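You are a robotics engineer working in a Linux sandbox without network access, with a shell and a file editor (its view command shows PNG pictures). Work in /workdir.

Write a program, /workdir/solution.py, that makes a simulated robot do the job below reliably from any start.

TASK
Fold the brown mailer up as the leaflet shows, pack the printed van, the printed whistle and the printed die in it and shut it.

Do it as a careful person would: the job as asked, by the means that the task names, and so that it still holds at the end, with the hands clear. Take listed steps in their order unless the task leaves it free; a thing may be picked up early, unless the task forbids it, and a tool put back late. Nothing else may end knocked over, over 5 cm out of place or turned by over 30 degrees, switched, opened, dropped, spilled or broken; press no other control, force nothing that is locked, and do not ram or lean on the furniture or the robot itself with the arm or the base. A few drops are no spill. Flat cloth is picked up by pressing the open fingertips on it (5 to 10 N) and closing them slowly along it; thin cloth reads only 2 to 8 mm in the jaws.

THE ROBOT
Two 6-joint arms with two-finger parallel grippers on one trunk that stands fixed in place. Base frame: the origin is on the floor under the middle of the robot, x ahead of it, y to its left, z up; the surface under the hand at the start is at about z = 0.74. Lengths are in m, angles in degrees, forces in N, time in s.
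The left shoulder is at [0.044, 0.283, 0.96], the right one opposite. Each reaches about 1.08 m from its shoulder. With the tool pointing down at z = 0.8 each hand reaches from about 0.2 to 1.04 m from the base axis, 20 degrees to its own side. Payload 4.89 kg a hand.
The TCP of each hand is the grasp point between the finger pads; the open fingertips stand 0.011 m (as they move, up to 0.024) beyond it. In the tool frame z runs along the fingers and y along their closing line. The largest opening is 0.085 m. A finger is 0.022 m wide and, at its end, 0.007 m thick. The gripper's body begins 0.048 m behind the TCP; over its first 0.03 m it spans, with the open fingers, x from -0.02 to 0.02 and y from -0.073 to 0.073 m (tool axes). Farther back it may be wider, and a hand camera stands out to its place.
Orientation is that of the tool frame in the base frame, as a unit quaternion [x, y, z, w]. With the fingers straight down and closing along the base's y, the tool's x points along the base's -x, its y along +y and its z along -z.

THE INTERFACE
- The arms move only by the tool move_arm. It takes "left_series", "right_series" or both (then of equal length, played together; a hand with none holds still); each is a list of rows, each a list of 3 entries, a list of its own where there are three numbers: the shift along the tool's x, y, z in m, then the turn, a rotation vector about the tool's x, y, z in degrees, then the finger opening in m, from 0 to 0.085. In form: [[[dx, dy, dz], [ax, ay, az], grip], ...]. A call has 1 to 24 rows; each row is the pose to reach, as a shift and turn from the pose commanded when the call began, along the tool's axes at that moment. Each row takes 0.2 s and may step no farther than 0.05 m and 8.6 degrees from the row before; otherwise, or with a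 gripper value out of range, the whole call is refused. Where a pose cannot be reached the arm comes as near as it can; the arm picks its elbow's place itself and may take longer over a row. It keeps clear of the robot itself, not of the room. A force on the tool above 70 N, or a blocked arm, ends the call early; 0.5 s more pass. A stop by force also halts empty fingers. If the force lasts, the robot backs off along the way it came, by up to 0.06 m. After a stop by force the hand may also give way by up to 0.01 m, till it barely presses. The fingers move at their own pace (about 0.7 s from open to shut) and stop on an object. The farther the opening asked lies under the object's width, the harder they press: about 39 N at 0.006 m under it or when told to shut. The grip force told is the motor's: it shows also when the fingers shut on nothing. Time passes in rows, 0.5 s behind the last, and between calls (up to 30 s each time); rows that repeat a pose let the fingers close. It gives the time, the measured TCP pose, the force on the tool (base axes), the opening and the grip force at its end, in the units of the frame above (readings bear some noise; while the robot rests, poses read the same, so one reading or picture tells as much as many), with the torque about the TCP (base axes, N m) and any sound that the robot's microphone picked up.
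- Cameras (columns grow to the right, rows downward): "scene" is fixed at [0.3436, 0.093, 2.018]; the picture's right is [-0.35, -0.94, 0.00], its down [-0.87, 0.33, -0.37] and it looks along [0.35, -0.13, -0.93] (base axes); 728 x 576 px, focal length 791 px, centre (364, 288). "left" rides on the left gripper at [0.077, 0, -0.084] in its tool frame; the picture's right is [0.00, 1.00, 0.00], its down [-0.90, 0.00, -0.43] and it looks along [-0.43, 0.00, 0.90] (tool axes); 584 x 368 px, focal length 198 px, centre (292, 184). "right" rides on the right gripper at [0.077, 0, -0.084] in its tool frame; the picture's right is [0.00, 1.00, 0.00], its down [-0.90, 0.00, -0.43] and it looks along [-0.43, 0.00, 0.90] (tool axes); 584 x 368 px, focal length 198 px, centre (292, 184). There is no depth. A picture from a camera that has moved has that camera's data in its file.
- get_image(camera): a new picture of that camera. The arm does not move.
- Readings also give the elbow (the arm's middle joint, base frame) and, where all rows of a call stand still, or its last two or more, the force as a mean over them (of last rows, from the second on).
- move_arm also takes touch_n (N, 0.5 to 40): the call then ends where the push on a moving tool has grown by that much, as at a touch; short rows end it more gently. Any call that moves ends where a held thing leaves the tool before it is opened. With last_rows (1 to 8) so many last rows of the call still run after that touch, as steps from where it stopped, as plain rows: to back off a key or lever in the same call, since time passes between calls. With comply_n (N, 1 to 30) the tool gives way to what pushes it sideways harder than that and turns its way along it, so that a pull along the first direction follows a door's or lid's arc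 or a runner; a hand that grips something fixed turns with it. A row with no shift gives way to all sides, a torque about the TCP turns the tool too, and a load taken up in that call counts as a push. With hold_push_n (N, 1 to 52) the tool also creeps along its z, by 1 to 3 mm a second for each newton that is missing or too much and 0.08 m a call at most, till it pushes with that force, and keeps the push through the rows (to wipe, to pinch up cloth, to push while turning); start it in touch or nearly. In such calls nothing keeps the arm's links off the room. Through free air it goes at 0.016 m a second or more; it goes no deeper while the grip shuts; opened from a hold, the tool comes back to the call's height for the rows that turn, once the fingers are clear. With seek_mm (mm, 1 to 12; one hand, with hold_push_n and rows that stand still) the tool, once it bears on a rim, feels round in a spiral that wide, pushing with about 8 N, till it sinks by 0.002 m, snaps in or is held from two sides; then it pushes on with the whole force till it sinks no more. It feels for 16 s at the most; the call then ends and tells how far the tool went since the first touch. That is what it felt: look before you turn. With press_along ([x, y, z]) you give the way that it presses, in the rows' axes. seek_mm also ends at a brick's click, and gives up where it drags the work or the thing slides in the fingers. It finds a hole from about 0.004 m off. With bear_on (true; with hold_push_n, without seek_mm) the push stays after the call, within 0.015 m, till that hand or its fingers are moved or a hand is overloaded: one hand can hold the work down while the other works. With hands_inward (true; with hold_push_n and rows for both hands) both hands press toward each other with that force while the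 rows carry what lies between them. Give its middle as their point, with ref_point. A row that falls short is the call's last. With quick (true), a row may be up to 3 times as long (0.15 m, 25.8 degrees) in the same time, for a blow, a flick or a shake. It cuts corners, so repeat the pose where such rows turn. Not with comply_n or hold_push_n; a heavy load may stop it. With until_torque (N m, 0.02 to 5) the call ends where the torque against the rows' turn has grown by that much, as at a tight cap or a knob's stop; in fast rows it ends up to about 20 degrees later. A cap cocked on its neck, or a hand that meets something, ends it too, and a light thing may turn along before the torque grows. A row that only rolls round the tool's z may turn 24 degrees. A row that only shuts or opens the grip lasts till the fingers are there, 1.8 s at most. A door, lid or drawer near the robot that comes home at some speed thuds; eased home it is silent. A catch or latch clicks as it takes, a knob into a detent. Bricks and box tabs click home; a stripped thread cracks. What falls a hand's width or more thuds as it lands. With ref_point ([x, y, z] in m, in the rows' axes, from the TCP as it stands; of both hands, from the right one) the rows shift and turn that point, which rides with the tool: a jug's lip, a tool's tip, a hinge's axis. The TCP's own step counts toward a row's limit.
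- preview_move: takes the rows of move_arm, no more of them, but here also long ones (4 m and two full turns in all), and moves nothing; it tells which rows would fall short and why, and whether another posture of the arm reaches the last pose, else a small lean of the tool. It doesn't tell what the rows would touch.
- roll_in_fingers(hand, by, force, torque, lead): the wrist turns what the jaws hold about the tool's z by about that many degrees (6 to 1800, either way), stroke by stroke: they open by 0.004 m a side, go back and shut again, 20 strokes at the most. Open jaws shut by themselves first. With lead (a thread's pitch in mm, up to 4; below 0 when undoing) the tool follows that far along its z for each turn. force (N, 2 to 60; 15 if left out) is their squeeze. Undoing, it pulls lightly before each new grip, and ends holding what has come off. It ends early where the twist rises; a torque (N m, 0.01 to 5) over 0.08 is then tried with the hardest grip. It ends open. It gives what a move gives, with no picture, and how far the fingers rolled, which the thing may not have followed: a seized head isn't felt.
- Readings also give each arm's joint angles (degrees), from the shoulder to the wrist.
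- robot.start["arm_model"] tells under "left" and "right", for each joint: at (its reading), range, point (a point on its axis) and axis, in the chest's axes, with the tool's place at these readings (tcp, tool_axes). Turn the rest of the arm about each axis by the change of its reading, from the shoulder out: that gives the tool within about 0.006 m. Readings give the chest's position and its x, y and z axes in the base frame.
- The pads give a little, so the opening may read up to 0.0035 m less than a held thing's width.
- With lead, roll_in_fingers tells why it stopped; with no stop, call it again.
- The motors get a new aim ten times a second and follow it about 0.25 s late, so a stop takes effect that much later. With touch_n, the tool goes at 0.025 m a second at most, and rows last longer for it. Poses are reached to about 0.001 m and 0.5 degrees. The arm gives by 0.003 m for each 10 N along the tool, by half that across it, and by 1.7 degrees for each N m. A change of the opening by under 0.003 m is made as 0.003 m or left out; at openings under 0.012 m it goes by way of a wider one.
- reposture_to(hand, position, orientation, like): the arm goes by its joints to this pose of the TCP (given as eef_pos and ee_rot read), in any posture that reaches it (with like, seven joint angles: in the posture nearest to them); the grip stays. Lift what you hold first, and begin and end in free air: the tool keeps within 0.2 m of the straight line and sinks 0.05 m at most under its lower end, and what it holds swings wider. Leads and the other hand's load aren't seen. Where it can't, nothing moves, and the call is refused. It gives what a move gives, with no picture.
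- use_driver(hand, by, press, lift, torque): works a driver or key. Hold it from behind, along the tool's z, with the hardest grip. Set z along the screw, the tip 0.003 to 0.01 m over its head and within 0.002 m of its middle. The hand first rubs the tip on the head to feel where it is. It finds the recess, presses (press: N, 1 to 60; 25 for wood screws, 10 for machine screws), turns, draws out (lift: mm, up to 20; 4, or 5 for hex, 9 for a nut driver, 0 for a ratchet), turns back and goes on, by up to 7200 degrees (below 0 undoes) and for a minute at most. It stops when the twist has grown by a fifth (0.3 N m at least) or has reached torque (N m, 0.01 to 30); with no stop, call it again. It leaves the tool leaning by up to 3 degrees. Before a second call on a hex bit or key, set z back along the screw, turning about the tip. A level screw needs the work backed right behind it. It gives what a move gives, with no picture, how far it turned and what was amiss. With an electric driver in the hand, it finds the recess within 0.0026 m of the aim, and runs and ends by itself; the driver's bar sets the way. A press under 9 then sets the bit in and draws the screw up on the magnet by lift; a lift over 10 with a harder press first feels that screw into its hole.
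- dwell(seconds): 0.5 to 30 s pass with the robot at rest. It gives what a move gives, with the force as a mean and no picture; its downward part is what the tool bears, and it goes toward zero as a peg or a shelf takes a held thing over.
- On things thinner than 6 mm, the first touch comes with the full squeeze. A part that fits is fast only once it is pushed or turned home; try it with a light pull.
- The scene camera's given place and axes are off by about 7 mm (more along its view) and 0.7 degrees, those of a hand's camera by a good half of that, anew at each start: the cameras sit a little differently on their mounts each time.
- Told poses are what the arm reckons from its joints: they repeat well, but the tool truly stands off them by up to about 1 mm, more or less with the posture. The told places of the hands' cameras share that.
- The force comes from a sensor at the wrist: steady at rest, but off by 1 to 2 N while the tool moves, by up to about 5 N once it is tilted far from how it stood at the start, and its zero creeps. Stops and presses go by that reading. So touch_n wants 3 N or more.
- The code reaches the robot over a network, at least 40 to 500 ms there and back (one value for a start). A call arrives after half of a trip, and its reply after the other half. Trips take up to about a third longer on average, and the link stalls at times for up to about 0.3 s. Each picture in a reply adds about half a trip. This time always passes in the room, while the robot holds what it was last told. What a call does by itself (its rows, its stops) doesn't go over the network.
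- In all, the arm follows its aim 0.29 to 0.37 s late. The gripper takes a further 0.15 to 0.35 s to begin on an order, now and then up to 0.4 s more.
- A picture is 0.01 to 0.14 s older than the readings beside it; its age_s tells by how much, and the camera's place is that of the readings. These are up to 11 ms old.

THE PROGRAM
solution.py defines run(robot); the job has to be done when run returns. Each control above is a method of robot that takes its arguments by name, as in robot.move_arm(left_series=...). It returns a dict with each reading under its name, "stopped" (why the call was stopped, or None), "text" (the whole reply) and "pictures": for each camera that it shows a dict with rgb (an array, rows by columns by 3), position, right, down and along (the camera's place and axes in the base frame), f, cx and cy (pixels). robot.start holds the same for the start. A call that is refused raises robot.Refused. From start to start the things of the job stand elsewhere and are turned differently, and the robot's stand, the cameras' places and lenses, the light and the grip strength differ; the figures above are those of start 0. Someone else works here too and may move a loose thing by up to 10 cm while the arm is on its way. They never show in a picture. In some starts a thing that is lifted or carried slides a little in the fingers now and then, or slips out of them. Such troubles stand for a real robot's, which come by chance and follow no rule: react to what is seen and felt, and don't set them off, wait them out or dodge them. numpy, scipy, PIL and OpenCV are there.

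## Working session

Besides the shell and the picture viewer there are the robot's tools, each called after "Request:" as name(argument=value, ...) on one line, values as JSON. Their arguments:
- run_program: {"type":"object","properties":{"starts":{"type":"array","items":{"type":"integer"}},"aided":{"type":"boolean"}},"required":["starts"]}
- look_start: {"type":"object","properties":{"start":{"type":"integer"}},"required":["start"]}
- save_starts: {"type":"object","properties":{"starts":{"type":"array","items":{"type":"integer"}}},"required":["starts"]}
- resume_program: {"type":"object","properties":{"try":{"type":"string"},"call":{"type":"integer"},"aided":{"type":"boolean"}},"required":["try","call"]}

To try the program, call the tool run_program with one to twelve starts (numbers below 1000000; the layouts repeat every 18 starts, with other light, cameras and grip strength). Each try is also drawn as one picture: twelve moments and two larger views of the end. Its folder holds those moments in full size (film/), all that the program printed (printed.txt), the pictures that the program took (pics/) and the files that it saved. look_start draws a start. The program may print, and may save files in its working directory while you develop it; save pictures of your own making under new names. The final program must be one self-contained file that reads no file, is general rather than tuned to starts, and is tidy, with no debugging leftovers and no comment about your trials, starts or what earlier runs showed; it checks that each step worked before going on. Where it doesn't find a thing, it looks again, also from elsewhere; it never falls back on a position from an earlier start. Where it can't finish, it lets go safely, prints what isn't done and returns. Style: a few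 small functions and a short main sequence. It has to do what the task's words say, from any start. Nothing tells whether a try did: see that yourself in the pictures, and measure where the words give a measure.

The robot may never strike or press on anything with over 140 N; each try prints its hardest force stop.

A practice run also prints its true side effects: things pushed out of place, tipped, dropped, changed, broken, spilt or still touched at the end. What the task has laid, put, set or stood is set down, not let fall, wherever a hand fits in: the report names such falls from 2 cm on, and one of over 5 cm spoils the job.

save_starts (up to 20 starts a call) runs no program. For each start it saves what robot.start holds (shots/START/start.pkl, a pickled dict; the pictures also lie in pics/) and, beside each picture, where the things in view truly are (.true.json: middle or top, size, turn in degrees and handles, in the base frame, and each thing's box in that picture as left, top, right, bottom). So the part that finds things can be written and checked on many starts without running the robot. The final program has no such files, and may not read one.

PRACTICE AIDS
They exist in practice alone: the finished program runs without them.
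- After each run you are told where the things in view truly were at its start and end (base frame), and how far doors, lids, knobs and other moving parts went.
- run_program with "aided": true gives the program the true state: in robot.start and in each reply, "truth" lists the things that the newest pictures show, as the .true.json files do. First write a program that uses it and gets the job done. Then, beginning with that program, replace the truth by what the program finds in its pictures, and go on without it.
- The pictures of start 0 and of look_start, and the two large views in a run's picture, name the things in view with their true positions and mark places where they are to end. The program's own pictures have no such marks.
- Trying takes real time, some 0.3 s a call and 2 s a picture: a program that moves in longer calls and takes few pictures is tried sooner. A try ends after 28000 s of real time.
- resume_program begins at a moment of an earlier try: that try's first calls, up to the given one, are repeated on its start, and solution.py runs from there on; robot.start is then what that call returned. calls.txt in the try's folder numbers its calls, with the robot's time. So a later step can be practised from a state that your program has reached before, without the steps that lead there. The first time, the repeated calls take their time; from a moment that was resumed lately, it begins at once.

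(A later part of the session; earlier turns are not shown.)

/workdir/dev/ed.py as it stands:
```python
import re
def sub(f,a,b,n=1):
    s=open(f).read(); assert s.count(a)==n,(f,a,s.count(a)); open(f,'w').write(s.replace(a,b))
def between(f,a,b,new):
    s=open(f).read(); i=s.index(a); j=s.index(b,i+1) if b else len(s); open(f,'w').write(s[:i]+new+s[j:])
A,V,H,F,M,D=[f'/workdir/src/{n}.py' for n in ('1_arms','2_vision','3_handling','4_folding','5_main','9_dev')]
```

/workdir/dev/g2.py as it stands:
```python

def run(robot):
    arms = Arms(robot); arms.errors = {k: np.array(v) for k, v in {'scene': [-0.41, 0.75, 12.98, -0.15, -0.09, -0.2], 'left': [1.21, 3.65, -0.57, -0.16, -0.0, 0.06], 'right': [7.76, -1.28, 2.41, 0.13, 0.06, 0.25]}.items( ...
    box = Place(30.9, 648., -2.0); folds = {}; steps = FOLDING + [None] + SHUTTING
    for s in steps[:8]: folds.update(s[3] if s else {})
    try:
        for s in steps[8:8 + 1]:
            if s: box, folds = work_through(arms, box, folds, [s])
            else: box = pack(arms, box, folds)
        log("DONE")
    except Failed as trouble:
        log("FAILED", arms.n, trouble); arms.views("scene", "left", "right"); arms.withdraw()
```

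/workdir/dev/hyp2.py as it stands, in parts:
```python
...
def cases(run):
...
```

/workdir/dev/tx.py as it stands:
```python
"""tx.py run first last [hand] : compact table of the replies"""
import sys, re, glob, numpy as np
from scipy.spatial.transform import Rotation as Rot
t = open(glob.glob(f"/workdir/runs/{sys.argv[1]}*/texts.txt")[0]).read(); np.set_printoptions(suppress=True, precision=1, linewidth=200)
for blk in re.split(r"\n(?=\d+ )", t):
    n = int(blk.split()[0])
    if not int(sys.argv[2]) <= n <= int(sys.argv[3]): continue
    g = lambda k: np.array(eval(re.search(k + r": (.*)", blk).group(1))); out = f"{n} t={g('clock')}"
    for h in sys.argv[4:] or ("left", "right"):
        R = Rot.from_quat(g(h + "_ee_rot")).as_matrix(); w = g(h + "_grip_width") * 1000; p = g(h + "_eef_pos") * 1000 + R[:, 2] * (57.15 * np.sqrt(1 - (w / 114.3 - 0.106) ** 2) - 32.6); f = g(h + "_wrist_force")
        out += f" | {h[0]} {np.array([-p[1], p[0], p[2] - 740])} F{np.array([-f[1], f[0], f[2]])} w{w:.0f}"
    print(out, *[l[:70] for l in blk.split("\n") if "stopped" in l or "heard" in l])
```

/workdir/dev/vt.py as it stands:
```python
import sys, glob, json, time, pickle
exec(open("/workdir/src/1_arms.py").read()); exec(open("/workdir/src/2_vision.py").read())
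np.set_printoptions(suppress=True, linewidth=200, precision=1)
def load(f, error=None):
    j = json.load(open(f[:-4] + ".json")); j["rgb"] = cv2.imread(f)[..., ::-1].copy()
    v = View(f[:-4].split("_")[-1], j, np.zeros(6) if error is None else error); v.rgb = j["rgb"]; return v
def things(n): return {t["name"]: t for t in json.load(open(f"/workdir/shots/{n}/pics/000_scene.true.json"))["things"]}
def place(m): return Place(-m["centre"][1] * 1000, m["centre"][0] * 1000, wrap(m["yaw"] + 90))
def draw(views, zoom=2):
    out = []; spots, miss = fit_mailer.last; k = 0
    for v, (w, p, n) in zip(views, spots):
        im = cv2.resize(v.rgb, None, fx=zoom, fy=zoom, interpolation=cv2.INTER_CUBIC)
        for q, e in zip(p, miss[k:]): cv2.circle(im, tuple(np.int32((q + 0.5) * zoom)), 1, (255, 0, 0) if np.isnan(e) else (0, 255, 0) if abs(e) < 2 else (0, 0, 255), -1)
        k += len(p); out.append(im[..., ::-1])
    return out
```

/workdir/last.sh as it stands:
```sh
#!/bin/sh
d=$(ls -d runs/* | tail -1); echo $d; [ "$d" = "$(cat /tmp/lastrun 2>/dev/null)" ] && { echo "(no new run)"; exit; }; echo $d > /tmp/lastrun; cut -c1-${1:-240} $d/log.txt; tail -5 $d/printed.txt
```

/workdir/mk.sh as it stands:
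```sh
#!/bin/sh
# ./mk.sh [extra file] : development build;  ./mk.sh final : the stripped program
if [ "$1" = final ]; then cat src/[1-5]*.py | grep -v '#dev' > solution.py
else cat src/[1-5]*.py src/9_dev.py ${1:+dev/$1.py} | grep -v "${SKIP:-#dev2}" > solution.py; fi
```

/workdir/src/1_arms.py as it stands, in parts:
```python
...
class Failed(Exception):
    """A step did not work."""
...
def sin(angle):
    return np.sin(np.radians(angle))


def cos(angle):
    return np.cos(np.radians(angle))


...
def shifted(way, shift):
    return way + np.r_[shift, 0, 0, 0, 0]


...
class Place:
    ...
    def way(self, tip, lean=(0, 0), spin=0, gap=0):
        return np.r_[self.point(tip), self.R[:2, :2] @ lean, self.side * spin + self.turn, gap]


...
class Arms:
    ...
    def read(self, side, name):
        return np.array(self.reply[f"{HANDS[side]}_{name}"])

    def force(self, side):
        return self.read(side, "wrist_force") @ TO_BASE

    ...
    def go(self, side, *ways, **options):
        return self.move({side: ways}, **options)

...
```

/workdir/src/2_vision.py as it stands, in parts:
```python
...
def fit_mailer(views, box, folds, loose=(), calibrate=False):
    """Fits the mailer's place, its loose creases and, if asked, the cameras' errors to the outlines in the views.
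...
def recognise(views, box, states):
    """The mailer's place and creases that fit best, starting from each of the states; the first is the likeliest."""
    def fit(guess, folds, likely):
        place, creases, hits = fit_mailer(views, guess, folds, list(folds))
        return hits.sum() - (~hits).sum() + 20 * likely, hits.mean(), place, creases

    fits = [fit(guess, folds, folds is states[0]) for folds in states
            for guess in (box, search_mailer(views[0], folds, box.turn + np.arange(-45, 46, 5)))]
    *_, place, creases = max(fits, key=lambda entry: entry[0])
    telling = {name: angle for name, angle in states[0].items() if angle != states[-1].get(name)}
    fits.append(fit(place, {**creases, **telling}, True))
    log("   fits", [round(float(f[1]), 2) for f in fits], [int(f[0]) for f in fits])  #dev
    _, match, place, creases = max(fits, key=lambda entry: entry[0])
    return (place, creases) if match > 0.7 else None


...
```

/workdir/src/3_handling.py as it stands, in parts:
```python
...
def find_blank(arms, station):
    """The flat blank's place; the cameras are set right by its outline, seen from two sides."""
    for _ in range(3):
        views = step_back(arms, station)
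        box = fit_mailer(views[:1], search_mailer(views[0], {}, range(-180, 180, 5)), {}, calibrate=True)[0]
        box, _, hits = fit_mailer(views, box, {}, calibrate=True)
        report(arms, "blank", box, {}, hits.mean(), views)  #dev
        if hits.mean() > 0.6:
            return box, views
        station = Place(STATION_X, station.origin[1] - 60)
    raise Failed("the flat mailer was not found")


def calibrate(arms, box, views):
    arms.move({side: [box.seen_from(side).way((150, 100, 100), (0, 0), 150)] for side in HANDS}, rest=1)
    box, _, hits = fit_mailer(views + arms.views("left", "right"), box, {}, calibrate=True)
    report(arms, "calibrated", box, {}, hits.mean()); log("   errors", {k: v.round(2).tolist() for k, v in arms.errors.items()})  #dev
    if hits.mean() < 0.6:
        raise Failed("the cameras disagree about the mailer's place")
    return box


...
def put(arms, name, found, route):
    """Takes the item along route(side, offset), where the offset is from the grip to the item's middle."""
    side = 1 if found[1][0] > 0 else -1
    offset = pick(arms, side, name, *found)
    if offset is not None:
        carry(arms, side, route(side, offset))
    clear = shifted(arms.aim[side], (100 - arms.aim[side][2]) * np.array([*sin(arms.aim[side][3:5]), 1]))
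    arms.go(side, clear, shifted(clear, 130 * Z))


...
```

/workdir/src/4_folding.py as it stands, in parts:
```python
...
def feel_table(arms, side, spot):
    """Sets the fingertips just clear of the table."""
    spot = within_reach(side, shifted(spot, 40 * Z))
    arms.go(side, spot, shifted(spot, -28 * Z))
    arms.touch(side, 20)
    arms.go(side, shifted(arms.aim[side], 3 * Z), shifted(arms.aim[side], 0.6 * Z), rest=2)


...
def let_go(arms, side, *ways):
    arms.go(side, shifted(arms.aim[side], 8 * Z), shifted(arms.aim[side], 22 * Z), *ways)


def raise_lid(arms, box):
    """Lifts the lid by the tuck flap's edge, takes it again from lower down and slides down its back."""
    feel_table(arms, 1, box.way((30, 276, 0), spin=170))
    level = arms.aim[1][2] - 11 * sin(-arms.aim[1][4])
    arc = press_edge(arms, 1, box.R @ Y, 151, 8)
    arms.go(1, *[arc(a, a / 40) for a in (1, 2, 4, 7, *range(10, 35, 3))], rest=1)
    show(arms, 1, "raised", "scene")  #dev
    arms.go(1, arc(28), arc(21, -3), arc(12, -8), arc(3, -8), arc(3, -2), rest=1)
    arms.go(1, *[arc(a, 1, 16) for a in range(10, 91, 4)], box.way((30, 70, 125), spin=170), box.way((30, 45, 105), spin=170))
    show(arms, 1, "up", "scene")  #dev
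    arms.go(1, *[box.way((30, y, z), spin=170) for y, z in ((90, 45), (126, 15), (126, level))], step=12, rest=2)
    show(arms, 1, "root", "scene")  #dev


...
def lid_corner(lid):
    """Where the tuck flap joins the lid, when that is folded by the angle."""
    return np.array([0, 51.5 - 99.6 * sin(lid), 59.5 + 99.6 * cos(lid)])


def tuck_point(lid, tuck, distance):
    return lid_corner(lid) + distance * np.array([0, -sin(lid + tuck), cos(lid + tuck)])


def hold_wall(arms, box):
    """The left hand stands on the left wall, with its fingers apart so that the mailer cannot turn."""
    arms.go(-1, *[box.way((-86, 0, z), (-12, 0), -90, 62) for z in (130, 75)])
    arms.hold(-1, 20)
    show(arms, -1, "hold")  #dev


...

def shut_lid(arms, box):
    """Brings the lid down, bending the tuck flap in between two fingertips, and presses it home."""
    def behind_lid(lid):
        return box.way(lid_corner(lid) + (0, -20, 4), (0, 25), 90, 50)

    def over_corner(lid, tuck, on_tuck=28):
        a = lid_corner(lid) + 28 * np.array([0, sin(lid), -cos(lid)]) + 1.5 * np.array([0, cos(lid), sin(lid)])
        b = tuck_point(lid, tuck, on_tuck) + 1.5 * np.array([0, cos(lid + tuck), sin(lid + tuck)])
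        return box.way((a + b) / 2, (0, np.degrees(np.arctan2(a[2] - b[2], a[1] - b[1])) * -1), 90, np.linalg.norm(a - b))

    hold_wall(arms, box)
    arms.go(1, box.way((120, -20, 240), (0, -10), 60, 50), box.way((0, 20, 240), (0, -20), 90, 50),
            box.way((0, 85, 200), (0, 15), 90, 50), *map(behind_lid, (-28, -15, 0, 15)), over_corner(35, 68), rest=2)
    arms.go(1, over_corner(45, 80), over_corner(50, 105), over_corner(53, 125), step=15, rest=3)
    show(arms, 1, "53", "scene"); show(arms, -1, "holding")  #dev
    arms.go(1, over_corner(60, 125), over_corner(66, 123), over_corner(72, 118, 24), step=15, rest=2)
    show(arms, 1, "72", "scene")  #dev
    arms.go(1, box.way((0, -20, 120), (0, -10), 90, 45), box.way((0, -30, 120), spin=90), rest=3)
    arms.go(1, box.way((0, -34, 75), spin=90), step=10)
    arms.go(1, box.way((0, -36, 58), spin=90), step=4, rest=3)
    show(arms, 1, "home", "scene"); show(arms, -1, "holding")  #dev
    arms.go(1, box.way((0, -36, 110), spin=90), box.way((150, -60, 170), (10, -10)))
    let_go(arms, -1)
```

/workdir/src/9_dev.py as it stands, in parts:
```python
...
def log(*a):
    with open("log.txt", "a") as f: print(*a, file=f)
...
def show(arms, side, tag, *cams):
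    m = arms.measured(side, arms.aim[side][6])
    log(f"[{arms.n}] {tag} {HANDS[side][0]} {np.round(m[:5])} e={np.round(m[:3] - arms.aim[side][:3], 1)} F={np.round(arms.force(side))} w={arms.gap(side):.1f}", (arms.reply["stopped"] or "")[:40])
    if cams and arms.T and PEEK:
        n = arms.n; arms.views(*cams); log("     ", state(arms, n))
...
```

```bash
cd /workdir; python - <<'E'
exec(open('/workdir/dev/ed.py').read())
sub(F,'(-12, 0), -90, 62)','(-22, 0), -90, 62)')
between(F,'def shut_lid(',None,'''def shut_lid(arms, box):
    """Brings the lid down, bending the tuck flap in between two fingertips, and presses it home with one of them."""
    def behind_lid(lid):
        return box.way(lid_corner(lid) + (0, -20, 4), (0, 25), 90, 50)

    def on_lid(lid, lean, gap):
        return box.way(outer_face(lid, 0, -28) + gap / 2 * np.array([0, -cos(lean), sin(lean)]), (0, lean), 90, gap)

    def over_corner(lid, tuck, distance=28):
        _, y, z = outer_face(lid, 0, -28) - outer_face(lid, tuck, distance)
        return on_lid(lid, -np.degrees(np.arctan2(z, y)), np.hypot(y, z))

    hold_wall(arms, box)
    arms.go(1, box.way((120, -20, 240), (0, -10), 60, 50), box.way((0, 20, 240), (0, -20), 90, 50),
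            box.way((0, 68, 205), (0, 15), 90, 50), *map(behind_lid, (-17, 0, 15)), over_corner(35, 68), rest=2)
    show(arms, 1, "35", "scene"); show(arms, -1, "holding")  #dev
    arms.go(1, over_corner(45, 80), over_corner(50, 105), over_corner(53, 125), step=15, rest=3)
    show(arms, 1, "53", "scene"); show(arms, -1, "holding")  #dev
    arms.go(1, over_corner(60, 125), over_corner(66, 123), over_corner(72, 118, 24), step=15, rest=2)
    show(arms, 1, "72", "scene")  #dev
    arms.go(1, on_lid(73, -15, 42), on_lid(76, -5, 55), on_lid(92, -5, 55), step=5, rest=3)
    show(arms, 1, "home", "scene"); show(arms, -1, "holding")  #dev
    arms.go(1, on_lid(55, -5, 55), box.way((150, -60, 170), (10, -10)))
    let_go(arms, -1)
''')
sub(F,'''def hold_wall(''','''def outer_face(lid, tuck, distance):
    return tuck_point(lid, tuck, distance) + 1.5 * np.array([0, cos(lid + tuck), sin(lid + tuck)])


def hold_wall(''')
E
grep -n -B4 "== shutting" runs/059_start111/log.txt | head -5 | cut -c1-80;  grep -n -B4 "== folding the tuck" runs/059_start111/log.txt | head -5 | cut -c1-80; sed -n '/== raising the back/,/== raising the front/p' runs/059_start114/log.txt | cut -c1-150
```

```text
220-   resumed after stopped in row 2 (left hand): the held thing left the tool;
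221-   fits [0.88, 0.89, 0.83, 0.83, 0.83, 0.83, 0.88] [619, 662, 546, 541, 531,
222-[472] t=1055.9 SEEN [ 17.5 664.3] -2.3 m=1.00 b=90 l=-6 t=63 rbe=93 lbe=84 f
223-     true bw=88? fw=90 lbe=89? lfe=89? liw=86 llw=95 low=90 lwt=93 l=-7 rbe=
224:== shutting the lid
209-      bw=90 fw=90 lbe=89? lfe=89? liw=86 llw=172 low=90 lwt=93 l=1 rbe=89? r
210-   fits [0.86, 0.87, 0.83, 0.86, 0.8, 0.8, 0.87] [547, 587, 499, 511, 447, 4
211-[453] t=1003.6 SEEN [ 17.6 663.4] -2.2 m=1.00 b=90 l=1 t=-1 rbe=84 lbe=84 f=
212-     true bw=90? fw=90 lbe=89? lfe=89? liw=86 llw=95 low=90 lwt=93 rbe=89? r
213:== folding the tuck flap
== raising the back wall
[69] hold l [ 32. 620.  11. -22. -52.] e=[ 0.3 -0.2  9.9] F=[-2. -1. 20.] w=0.0 
[76] raised r [ 55. 891.  86.   0. -10.] e=[-1.  -0.5 -0.3] F=[ 1.  0. -1.] w=0.0 
      rwt=1 tf=1 | 19 649 -2 tilt 0
[79] up r [ 49. 693. 103.   0.  -0.] e=[-0.6 -0.1 -1.6] F=[ 1. -0. -0.] w=0.0 
      rwt=1 tf=1? | 19 649 -2 tilt 0
[81] root r [ 52. 774.   3.   0.  -0.] e=[-0.4  0.1  2. ] F=[ 2. -2.  8.] w=0.0 
      rwt=1? tf=1 | 19 649 -2 tilt 0
TROUBLE 99 the flap's edge was not felt
   fits [0.51, 0.5, 0.58, 0.59, 0.8, 0.8, 0.5] [28, 21, 110, 129, 399, 401, 15]
[106] t=167.7 SEEN [ 17.1 646.7] -2.1 m=1.00 
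     true tf=1? | 17 646 -2 tilt 0
== raising the back wall
[111] hold l [ 31. 618.  11. -22. -52.] e=[-0.3 -0.3  9.2] F=[-2. -1. 18.] w=0.0 
[118] raised r [ 56. 892.  88.  -0. -10.] e=[0.7 2.8 1.3] F=[3. 8. 2.] w=0.0 
      bw=3 l=28 tf=9 | 17 646 -2 tilt 0
[121] up r [ 49. 691. 104.   0.  -0.] e=[ 0.1  0.4 -0.5] F=[1. 1. 0.] w=0.0 
      bw=7 l=121 tf=4 | 17 646 -3 tilt 0
[123] root r [ 52. 772.   0.   0.  -0.] e=[-0.1  0.  -0.5] F=[0. 0. 0.] w=0.0 
      bw=2 l=108 tf=1 | 18 646 -3 tilt 0
[129] 90 r [ 50. 707.  43.   0.  -0.] e=[0.5 2.4 0.2] F=[1. 4. 2.] w=0.0 
      bw=94 l=60 tf=1 | 18 646 -3 tilt 0
[131] top r [ 48. 659.  18.  11.  -1.] e=[ 0.3  6.5 13.8] F=[ 3.  9. 28.] w=0.0 
      bw=162 l=-34 rbe=-79 tf=-1 | 18 646 -3 tilt 0
   fits [0.75, 0.75, 0.57, 0.57, 0.5, 0.5, 0.75] [363, 362, 95, 106, 3, 3, 363]
[139] t=236.3 SEEN [ 18.4 646.1] -2.8 m=1.00 b=85 l=-2 t=-0 rbe=-44 lbe=-42
     true bw=162? l=-34? rbe=-40 tf=-1? | 18 646 -3 tilt 0
== raising the front wall
```

```bash
cd /workdir; python dev/tx.py 059_start114 70 76 right; python dev/tx.py 059_start114 112 118 right; python dev/tx.py 057_start115 83 89 right;  python dev/tx.py 057_start115 118 124 right; grep -h "raised r \[ *[0-9]*\. [89]" runs/05[789]*/log.txt; python dev/res.py 059_start111 453 14; ./mk.sh g2
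```

```text
70 t=108.5 | r [ 56.1 923.7  12.8] F[ 1.1  0.9 -0.1] w0
71 t=110.0 | r [ 56.7 923.7   1.8] F[1.  0.5 2.7] w0 stopped in row 1 (right hand): the force on the tool changed by as muc
72 t=111.5 | r [ 56.8 923.4   1.8] F[0.9 1.7 1.7] w0
73 t=113.0 | r [ 56.8 923.8   2.1] F[ 1.1  0.8 -0.2] w0
74 t=114.3 | r [ 56.2 921.5   2.7] F[ 1.   0.8 -0.6] w0
75 t=115.6 | r [ 56.4 920.6   2.5] F[ 0.7  8.6 -0.2] w0
76 t=119.1 | r [ 54.9 891.4  86.1] F[ 1.4  0.5 -1. ] w0
112 t=183.3 | r [ 57.4 921.5  12.9] F[0.6 1.  0.3] w0
113 t=184.8 | r [ 56.9 921.3   1.9] F[0.6 0.3 0.8] w0 stopped in row 1 (right hand): the force on the tool changed by as muc
114 t=186.3 | r [ 56.8 921.1   2.3] F[0.8 0.5 0.3] w0
115 t=188.7 | r [ 56.7 921.2   2. ] F[1.  0.  0.1] w0
116 t=190.0 | r [ 56.5 919.5   1.7] F[1.1 0.6 0.9] w0
117 t=191.3 | r [ 56.9 918.3   2. ] F[0.9 8.2 0.5] w0
118 t=194.8 | r [ 56.5 892.5  87.8] F[2.8 8.  2.5] w0
83 t=151.0 | r [ 44.  973.1  12.6] F[-0.4  0.   0.3] w0
84 t=152.4 | r [ 43.9 973.2   4.2] F[0.1 0.1 2.7] w0 stopped in row 1 (right hand): the force on the tool changed by as muc
85 t=154.0 | r [ 43.9 972.8   4.3] F[-0.7  0.9  2.1] w0
86 t=155.6 | r [ 44.2 973.3   4.5] F[-0.6 -0.1 -0.2] w0
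87 t=157.0 | r [ 43.7 970.9   5.5] F[-0.7  1.1  1.4] w0
88 t=158.4 | r [ 44.  970.3   5.5] F[-2.   6.8  1.1] w0
89 t=162.0 | r [ 44.8 942.2  88.7] F[-0.6  0.2 -0.3] w0
118 t=219.4 | r [ 44.3 971.4  11.9] F[-0.2  0.6  0. ] w0
119 t=220.8 | r [ 44.3 971.8   3.9] F[-0.2  0.5  2.3] w0 stopped in row 1 (right hand): the force on the tool changed by as muc
120 t=222.4 | r [ 44.2 971.4   4. ] F[-0.4  0.7  1.9] w0
121 t=224.0 | r [ 44.4 971.5   4.8] F[-0.7  0.   0. ] w0
122 t=225.4 | r [ 44.9 969.4   4.4] F[-0.9  1.  -0.1] w0
123 t=226.8 | r [ 45.2 968.9   5.2] F[-0.9  7.5 -0.3] w0
124 t=230.3 | r [ 45.5 943.1  91.1] F[-0.1  8.   2.9] w0
[77] raised r [ 52. 895.  88.  -0. -11.] e=[0.7 2.5 2.3] F=[2. 7. 3.] w=0.0 
[110] raised r [ 62. 895.  89.   0. -10.] e=[0.8 2.6 2.5] F=[1. 8. 3.] w=0.0 
[89] raised r [ 45. 942.  89.  -0. -22.] e=[ 0.3  0.4 -0.1] F=[-1.  0. -0.] w=0.0 
[124] raised r [ 45. 943.  91.   0. -22.] e=[0.8 2.7 2.6] F=[-0.  8.  3.] w=0.0 
[123] raised r [ 59. 895.  90.  -0. -11.] e=[0.9 2.9 3.3] F=[1. 8. 2.] w=0.0 
[87] raised r [ 47. 896.  89.   0. -12.] e=[0.7 2.2 2.5] F=[2. 7. 3.] w=0.0 
[77] raised r [ 54. 895.  88.  -0. -11.] e=[0.3 3.2 2.4] F=[2. 7. 2.] w=0.0 
[120] raised r [ 60. 895.  89.  -0. -10.] e=[0.7 2.3 2.4] F=[1. 8. 3.] w=0.0 
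[122] raised r [ 58. 893.  89.  -0. -11.] e=[1.7 2.4 2.8] F=[2. 8. 2.] w=0.0 
[78] raised r [ 54. 895.  88.  -0. -11.] e=[1.3 2.2 2.7] F=[2. 7. 3.] w=0.0 
[94] raised r [ 57. 895.  89.  -0. -11.] e=[0.5 1.7 2.5] F=[2. 7. 2.] w=0.0 
[107] raised r [ 54. 893.  89.   0. -11.] e=[0.4 1.5 2.8] F=[2. 9. 4.] w=0.0 
[76] raised r [ 55. 891.  86.   0. -10.] e=[-1.  -0.5 -0.3] F=[ 1.  0. -1.] w=0.0 
[118] raised r [ 56. 892.  88.  -0. -10.] e=[0.7 2.8 1.3] F=[3. 8. 2.] w=0.0 
```

Request:
resume_program(try="059_start111", call=453, aided=true)

```text
start 111: the program ran to its end; ended at 1101 s after 38 calls; force stops 0; side effects: none; picture: runs/060_start111/film.png
truly, at the start (base frame, m): brown mailer middle [0.787, 0.043, 0.741], turned -131.0 degrees; printed van middle [0.898, -0.298, 0.75], turned 14.0 degrees; brown mailer inside top [0.79, 0.04, 0.743], turned -131.0 degrees; printed whistle middle [0.713, -0.202, 0.748], turned -96.0 degrees; printed die middle [0.968, 0.118, 0.75], turned -2.0 degrees; nozzle middle [0.775, 0.385, 0.761], turned -90.0 degrees; nozzle holder middle [0.771, 0.385, 0.749], turned -90.0 degrees; brown mailer left front ear middle [0.794, 0.172, 0.741], turned to -0.0 degrees (shut 90.0, open 0.0); brown mailer front wall middle [0.726, 0.095, 0.741], turned to 0.0 degrees (shut 90.0, open 0.0); brown mailer left outer wall middle [0.861, 0.127, 0.741], turned to -0.0 degrees (shut 90.0, open 0.0); brown mailer left wall top middle [0.882, 0.152, 0.741], turned to -0.0 degrees (shut 90.0, open 0.0); brown mailer left inner wall middle [0.903, 0.176, 0.741], turned to -0.0 degrees (shut 90.0, open 0.0); silicone sock middle [0.715, 0.52, 0.757], turned 0.0 degrees; brown mailer right front ear middle [0.66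, 0.017, 0.741], turned to -0.0 degrees (shut 90.0, open 0.0); brown mailer right inner wall middle [0.671, -0.09, 0.741], turned to -0.0 degrees (shut 90.0, open 0.0); brown mailer left back ear middle [0.914, 0.068, 0.741], turned to 0.0 degrees (shut 90.0, open 0.0)
truly, at the end (base frame, m): brown mailer right wall top middle [0.661, -0.099, 0.799], turned to 92.6 degrees (shut 90.0, open 0.0); brown mailer left wall top middle [0.665, 0.062, 0.799], turned to 93.2 degrees (shut 90.0, open 0.0); brown mailer right outer wall middle [0.661, -0.102, 0.771], turned to 89.5 degrees (shut 90.0, open 0.0); brown mailer left outer wall middle [0.665, 0.065, 0.771], turned to 89.5 degrees (shut 90.0, open 0.0); brown mailer right lid wing middle [0.662, -0.089, 0.777], turned to 94.8 degrees (shut 90.0, open 0.0); brown mailer left lid wing middle [0.666, 0.052, 0.777], turned to 94.9 degrees (shut 90.0, open 0.0); brown mailer right inner wall middle [0.661, -0.095, 0.771], turned to 86.7 degrees (shut 90.0, open 0.0); brown mailer left inner wall middle [0.665, 0.058, 0.771], turned to 86.1 degrees (shut 90.0, open 0.0); brown mailer lid middle [0.664, -0.018, 0.798], turned to 90.6 degrees (shut 90.0, open 0.0); brown mailer tuck flap middle [0.614, -0.017, 0.772], turned to 89.0 degrees (shut 90.0, open 0.0); brown mailer front wall middle [0.611, -0.017, 0.77], turned to 89.6 degrees (shut 90.0, open 0.0); brown mailer back wall middle [0.714, -0.02, 0.771], turned to 90.6 degrees (shut 90.0, open 0.0); nozzle middle [0.775, 0.385, 0.761], turned -90.0 degrees; nozzle holder middle [0.771, 0.385, 0.749], turned -90.0 degrees; silicone sock middle [0.715, 0.52, 0.757], turned 0.0 degrees
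truly, parts that move: brown mailer left front ear turns from 90 (shut) to 0 (open) degrees: -0 at the start, -73.8 to 167.8 on the way, 89.5 at the end; brown mailer front wall turns from 90 (shut) to 0 (open) degrees: 0 at the start, 0 to 159.9 on the way, 89.6 at the end; brown mailer left outer wall turns from 90 (shut) to 0 (open) degrees: -0 at the start, -0 to 90.5 on the way, 89.5 at the end; brown mailer left wall top turns from 90 (shut) to 0 (open) degrees: -0 at the start, -0 to 98 on the way, 93.2 at the end; brown mailer left inner wall turns from 90 (shut) to 0 (open) degrees: -0 at the start, -0 to 107.2 on the way, 86.1 at the end; brown mailer right front ear turns from 90 (shut) to 0 (open) degrees: -0 at the start, -73.8 to 165.8 on the way, 89.4 at the end; brown mailer right inner wall turns from 90 (shut) to 0 (open) degrees: -0 at the start, -0 to 108.7 on the way, 86.7 at the end; brown mailer left back ear turns from 90 (shut) to 0 (open) degrees: 0 at the start, -41.7 to 166.2 on the way, 89.4 at the end
```

```bash
cd /workdir; ./last.sh 170 | sed 's/lbe=89. lfe=89. liw=8. //; s/rbe=89. rfe=89. riw=8. //; s/rbe=.*rw=/rw=/'
```

```text
runs/060_start111
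== folding the tuck flap
[5] hold l [-69. 667.  57. -23.   1.] e=[-0.4  0.5  8.1] F=[-1. -1. 20.] w=65.3 
[7] pinched r [ 19. 714. 172.  -0.  -0.] e=[-0.6 -0.8  0.5] F=[-0. -1. -0.] w=3.2 
[7] holding l [-69. 668.  57. -23.   1.] e=[-0.3  0.6  8.1] F=[-0. -1. 20.] w=65.3 
[8] bent r [ 22. 760. 143.  -3. -84.] e=[ 0.4 -1.   1.8] F=[ 3. -2.  0.] w=3.2 
      bw=88 fw=90 lfe=89 liw=86 llw=95 low=90 lwt=93 l=-33 rbe=89? rfe=89? riw=86? rlw=95 row=90? rwt=93 tf=119 | 18 662 -2 tilt 0
[9] holding l [-69. 668.  57. -23.   0.] e=[-0.2  0.9  7.9] F=[-1. -0. 18.] w=65.3 
   resumed after stopped in row 2 (left hand): the held thing left the tool; 
   fits [0.87, 0.86, 0.83, 0.83, 0.82, 0.82, 0.87] [614, 610, 527, 539, 501, 504, 627]
[17] t=1047.5 SEEN [ 18.  664.2] -2.0 m=1.00 b=90 l=-7 t=63 rw=98 lw=100
     true bw=88? fw=90 lfe=90 liw=86 llw=95 low=90 lwt=93 l=-7 rbe=89 rfe=89 riw=86 rlw=95 row=90 rwt=93 tf=60 | 18 662 -2 tilt 0
== shutting the lid
[22] hold l [-68. 668.  57. -23.   1.] e=[0.2 0.7 8.6] F=[-0. -0. 20.] w=65.6 
[24] 35 r [ 17. 652. 128.   0.  21.] e=[-0.2 -1.1  0.7] F=[-0.  1.  2.] w=47.9 
      bw=90 fw=90 lfe=90? liw=86 llw=95 low=90 lwt=93 l=33 rlw=95 row=90? rwt=93 tf=70 | 18 662 -2 tilt 0
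[25] holding l [-68. 668.  57. -23.   1.] e=[0.2 0.7 8.5] F=[-1. -0. 20.] w=65.6 
[26] 53 r [ 17. 645. 100.  -1. -25.] e=[ 0.  -1.9  2.3] F=[ 2. -5.  2.] w=28.7 
      bw=89 fw=90 lfe=90? liw=86 llw=95 low=90 lwt=93 l=54 rlw=95 row=90? rwt=93 tf=118 | 18 663 -2 tilt 0
[27] holding l [-68. 668.  57. -23.   1.] e=[0.1 0.7 8.4] F=[-1. -0. 19.] w=65.6 
[28] 72 r [ 17. 634.  76.  -1. -34.] e=[ 0.3 -1.9  1.6] F=[ 3. -4.  1.] w=29.9 
      bw=89? fw=90 lfe=90? liw=86 llw=95 low=90 lwt=93 l=71 rlw=95 row=90 rwt=93 tf=110 | 18 663 -1 tilt 0
[30] home r [ 17. 616.  57.   0.  -5.] e=[ 0.3 -0.5  0.6] F=[ 1. -1.  2.] w=55.3 
      bw=89? fw=90 lfe=90? liw=86 llw=95 low=90 lwt=93 l=91 rlw=95 row=90 rwt=93 tf=89 | 18 663 -1 tilt 0
[31] holding l [-68. 669.  57. -23.   1.] e=[0.1 0.8 8.3] F=[-1. -0. 19.] w=65.6 
   resumed after stopped in row 2 (left hand): the held thing left the tool; 
   fits [0.96, 0.96, 0.83, 0.71, 0.67, 0.64, 0.92] [719, 703, 495, 314, 257, 208, 663]
[38] t=1098.7 SEEN [ 19.3 665.2] -1.9 m=1.00 b=91 l=88 t=83 rw=86 lw=92
     true bw=91 fw=90 lfe=90? liw=86 llw=95 low=90 lwt=93 l=91 rlw=95 row=90 rwt=93 tf=89 | 18 663 -2 tilt 0
DONE
```

```bash
cd /workdir; python - <<'E'
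exec(open('/workdir/dev/ed.py').read())
sub(F,'shifted(arms.aim[side], 0.6 * Z)','shifted(arms.aim[side], 0.2 * Z)')
sub(F,'''    show(arms, 1, "raised", "scene")  #dev
    arms.go(1, arc(28)''','''    show(arms, 1, "raised", "scene")  #dev
    if arms.force(1) @ box.R @ Y < 3:
        raise Failed("the lid slipped off the fingers")
    arms.go(1, arc(28)''')
E
./mk.sh; grep -h "m=0\.\|fits" runs/059_start114/log.txt | cut -c1-70 | paste - - | head -20; cat > /tmp/e.py <<'E'
__name__='x'
exec(open('/workdir/dev/hyp2.py').read())
rows=[]
for n,k,box,vs in cases('059_start114'):
    if n and k in (1,9) and len(rows)<3:
        b,seen,m=fit_mailer(vs,box,states[k],list(states[k])); sp=fit_mailer.last[0]; c=np.cumsum([0]+[len(s[1]) for s in sp]); print(n,k,m.mean(),[m[a:z].mean().round(2) for a,z in zip(c,c[1:])])
        ims=draw(vs,1.5); rows.append(np.hstack([ims[0][300:850,250:850],ims[1][:550,150:750],ims[2][:550,150:750]]))
cv2.imwrite('/workdir/v/e.png',np.vstack(rows[1:]))
E
python /tmp/e.py
```

```text
[4] t=2.1 SEEN [-13.9 724.4] -32.7 m=0.76 	[21] t=30.1 SEEN [-13.9 724.3] -32.7 m=0.76 
[24] t=34.1 SEEN [-14.3 724.4] -32.7 m=0.68 	[34] t=52.0 SEEN [ 13.2 666.2] -10.6 m=0.80 
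[37] t=55.4 SEEN [ 12.2 666.5] -10.5 m=0.61 	[46] t=67.5 SEEN [ 18.4 650.1] -3.8 m=0.83 
[49] t=70.8 SEEN [ 18.1 650.7] -3.8 m=0.60 	[58] t=81.2 SEEN [ 19.1 646.1] -1.6 m=0.81 
[62] t=89.2 SEEN [ 18.6 648.8] -1.7 m=0.77 	   fits [0.51, 0.5, 0.58, 0.59, 0.8, 0.8, 0.5] [28, 21, 110, 129, 399,
   fits [0.75, 0.75, 0.57, 0.57, 0.5, 0.5, 0.75] [363, 362, 95, 106, 3	   fits [0.83, 0.83, 0.65, 0.65, 0.61, 0.61, 0.83] [532, 531, 204, 203
   fits [0.81, 0.82, 0.81, 0.81, 0.78, 0.78, 0.82] [505, 504, 472, 472	   fits [0.83, 0.83, 0.82, 0.83, 0.79, 0.79, 0.83] [510, 512, 484, 488
   fits [0.84, 0.84, 0.8, 0.8, 0.8, 0.79, 0.84] [533, 535, 443, 440, 4	   fits [0.84, 0.84, 0.84, 0.83, 0.82, 0.82, 0.84] [526, 525, 505, 500
   fits [0.83, 0.83, 0.84, 0.83, 0.84, 0.83, 0.83] [522, 523, 506, 502	   fits [0.79, 0.79, 0.74, 0.75, 0.68, 0.68, 0.79] [455, 457, 362, 364
   fits [0.82, 0.81, 0.82, 0.82, 0.68, 0.66, 0.82] [486, 459, 481, 470	   fits [0.79, 0.79, 0.78, 0.79, 0.64, 0.63, 0.79] [439, 452, 399, 426
   fits [0.8, 0.8, 0.8, 0.81, 0.61, 0.61, 0.79] [446, 449, 434, 464, 1	   fits [0.8, 0.8, 0.81] [456, 452, 486]
   fits [0.8, 0.8, 0.82] [489, 473, 524]	   fits [0.8, 0.79, 0.81] [473, 445, 478]
   fits [0.8, 0.81, 0.81] [474, 489, 487]	   fits [0.86, 0.85, 0.85, 0.85, 0.79, 0.81, 0.85] [572, 543, 538, 500
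   fits [0.89, 0.89, 0.86, 0.86, 0.8, 0.8, 0.88] [620, 619, 562, 573, 	   fits [0.89, 0.9, 0.89, 0.89, 0.85, 0.85, 0.89] [649, 650, 622, 628,
   fits [0.74, 0.77, 0.92, 0.94, 0.72, 0.15, 0.78] [399, 442, 678, 703	   fits [0.96, 0.96, 0.82, 0.8, 0.66, 0.66, 0.96] [760, 718, 501, 473,
125 1 0.4853801169590643 [np.float64(0.49), np.float64(0.45), np.float64(0.52)]
161 1 0.7439198855507868 [np.float64(0.84), np.float64(0.62), np.float64(0.79)]
330 9 0.8087201125175809 [np.float64(0.87), np.float64(0.81), np.float64(0.76)]
```

View /workdir/v/e.png

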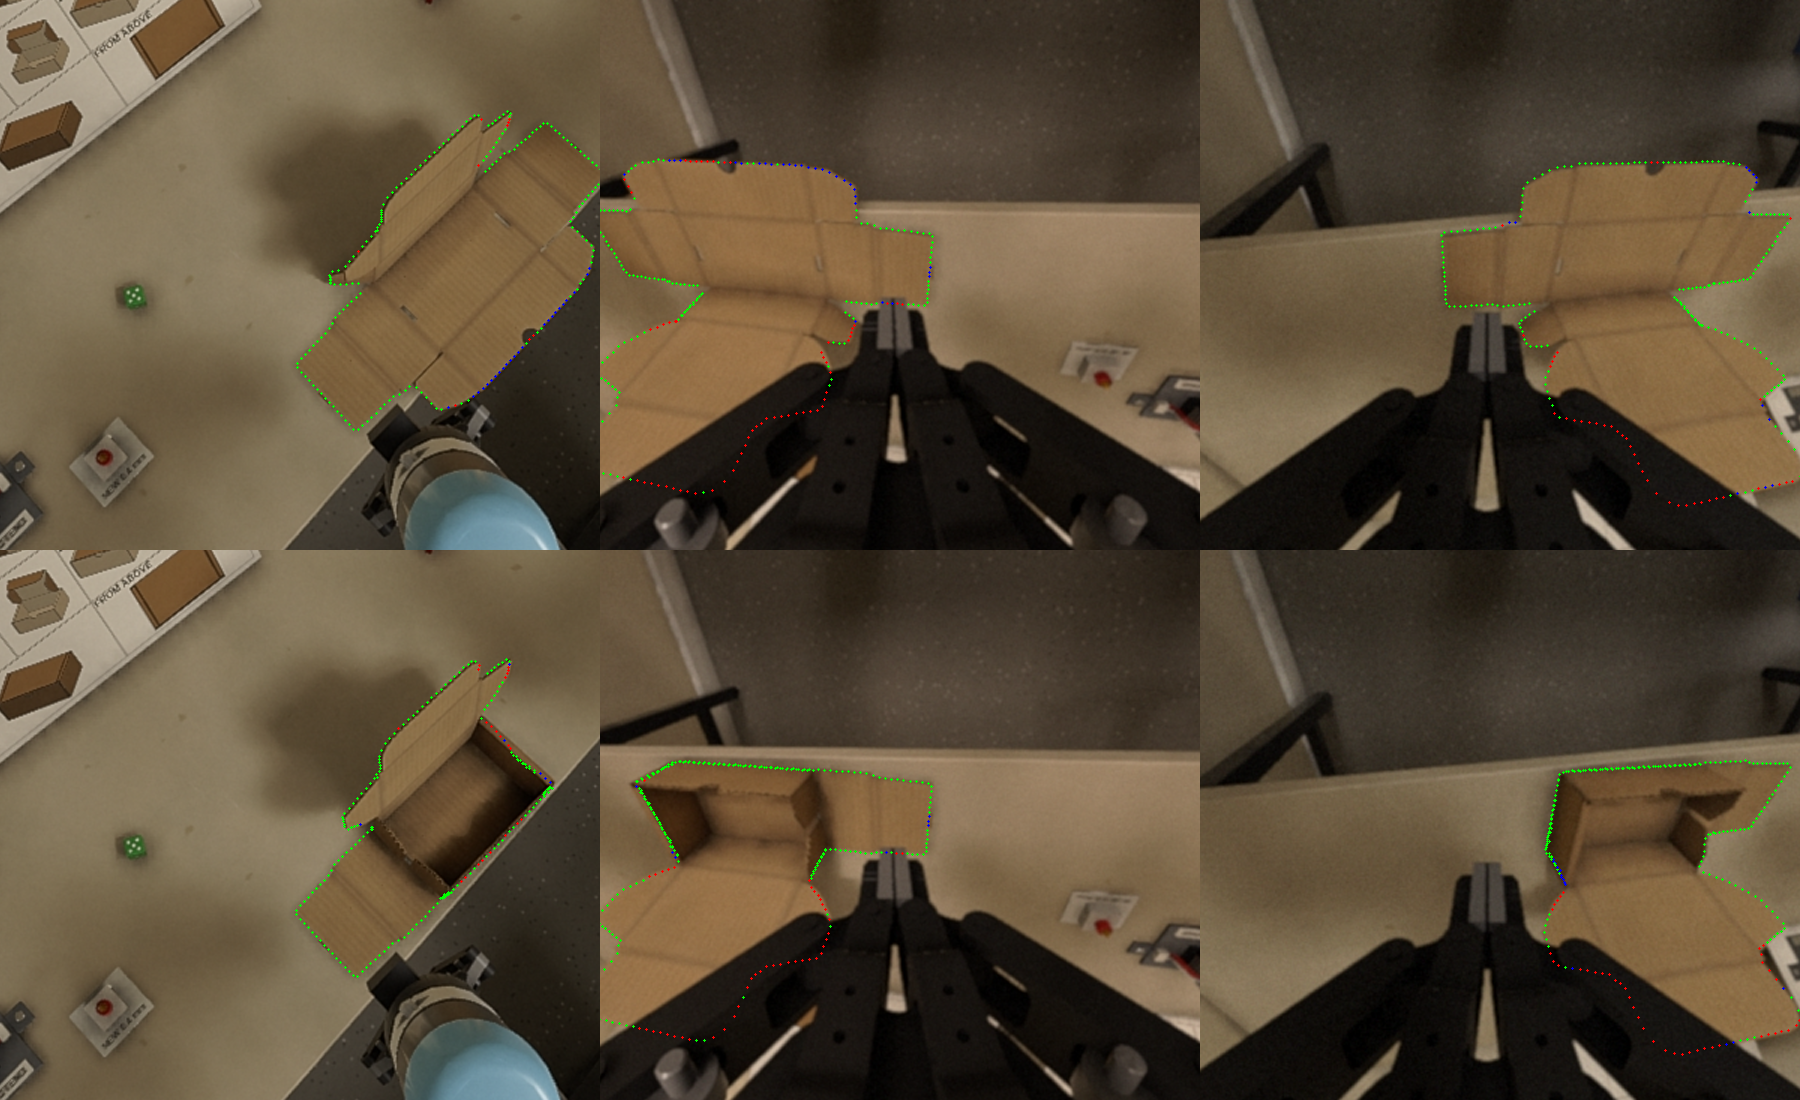

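```bash
cd /workdir; python - <<'E'
exec(open('/workdir/dev/ed.py').read())
sub(V,'if match > 0.7 else','if match > 0.58 else')
sub(H,'if hits.mean() > 0.6','if hits.mean() > 0.55'); sub(H,'if hits.mean() < 0.6','if hits.mean() < 0.5')
sub(H,'''    side = 1 if found[1][0] > 0 else -1
''','''    side = 1 if found[1][0] > 0 else -1
    log("   seen", name, found[0].origin.round(), round(found[0].turn))  #dev
''')
E
./mk.sh; python - <<'E'
import glob,re,numpy as np
for d in sorted(glob.glob('/workdir/runs/05[789]*')):
    L=open(d+'/log.txt').read().split('\n'); last=None; slid=False; out=[]
    for l in L:
        m=re.match(r"\[(\d+)\] t=\S+ SEEN \[\s*(\S+)\s+(\S+?)\s*\] (\S+)",l)
        if ' slid ' in l: slid=True
        if m:
            p=np.array(m.groups()[1:],float)
            if last is not None and not slid and np.abs(p-last).max()>9: out.append((m[1],(p-last).round().tolist()))
            last=p; slid=False
    seats=[]; 
    for l in L:
        if l.startswith('== rolling'): seats.append('')
        if seats and ' worked ' in l: seats[-1]+='w'
        if seats and ' pressed ' in l and seats[-1][-1]!='p': seats[-1]+='p'
        if seats and 'click' in l: seats[-1]+='!'
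    print(d[-12:],out,seats,[l[9:40] for l in L if ' carried ' in l and 'stopped' in l])
E
```

```text
057_start110 [] ['w!pwp', '!'] []
057_start113 [('265', [14.0, -2.0, 1.0])] ['w!', 'wpwp!wpwp'] ['ried r [258. 893.  50.   0. -12']
057_start115 [] ['w!pwp', '!'] ['ried r [ -1. 704.  24.   0. -14']
057_start117 [] ['wpwpw!pwp', '!'] []
058_start109 [('460', [-0.0, -29.0, -19.0])] ['w!pwp', 'w!pwp'] []
058_start110 [('438', [-2.0, -27.0, -17.0])] ['w!pwp', 'w!pwp'] []
058_start113 [('506', [-1.0, -29.0, -19.0])] ['w!pwp', 'w!pwp'] ['ried r [308. 769.  49.  -1. -12']
058_start117 [('492', [-2.0, -23.0, -16.0])] ['w!pwp', 'w!pwp'] []
059_start110 [('469', [18.0, -12.0, -1.0])] ['w!pwp', 'w!pwp'] []
059_start111 [('496', [11.0, -9.0, 1.0])] ['w!pwp', 'w!pwp'] []
059_start112 [('499', [11.0, -2.0, 1.0])] ['w!pwp', 'w!pwp'] []
059_start114 [('500', [17.0, 12.0, -7.0])] ['w!pwp', 'w!pwp'] []
```

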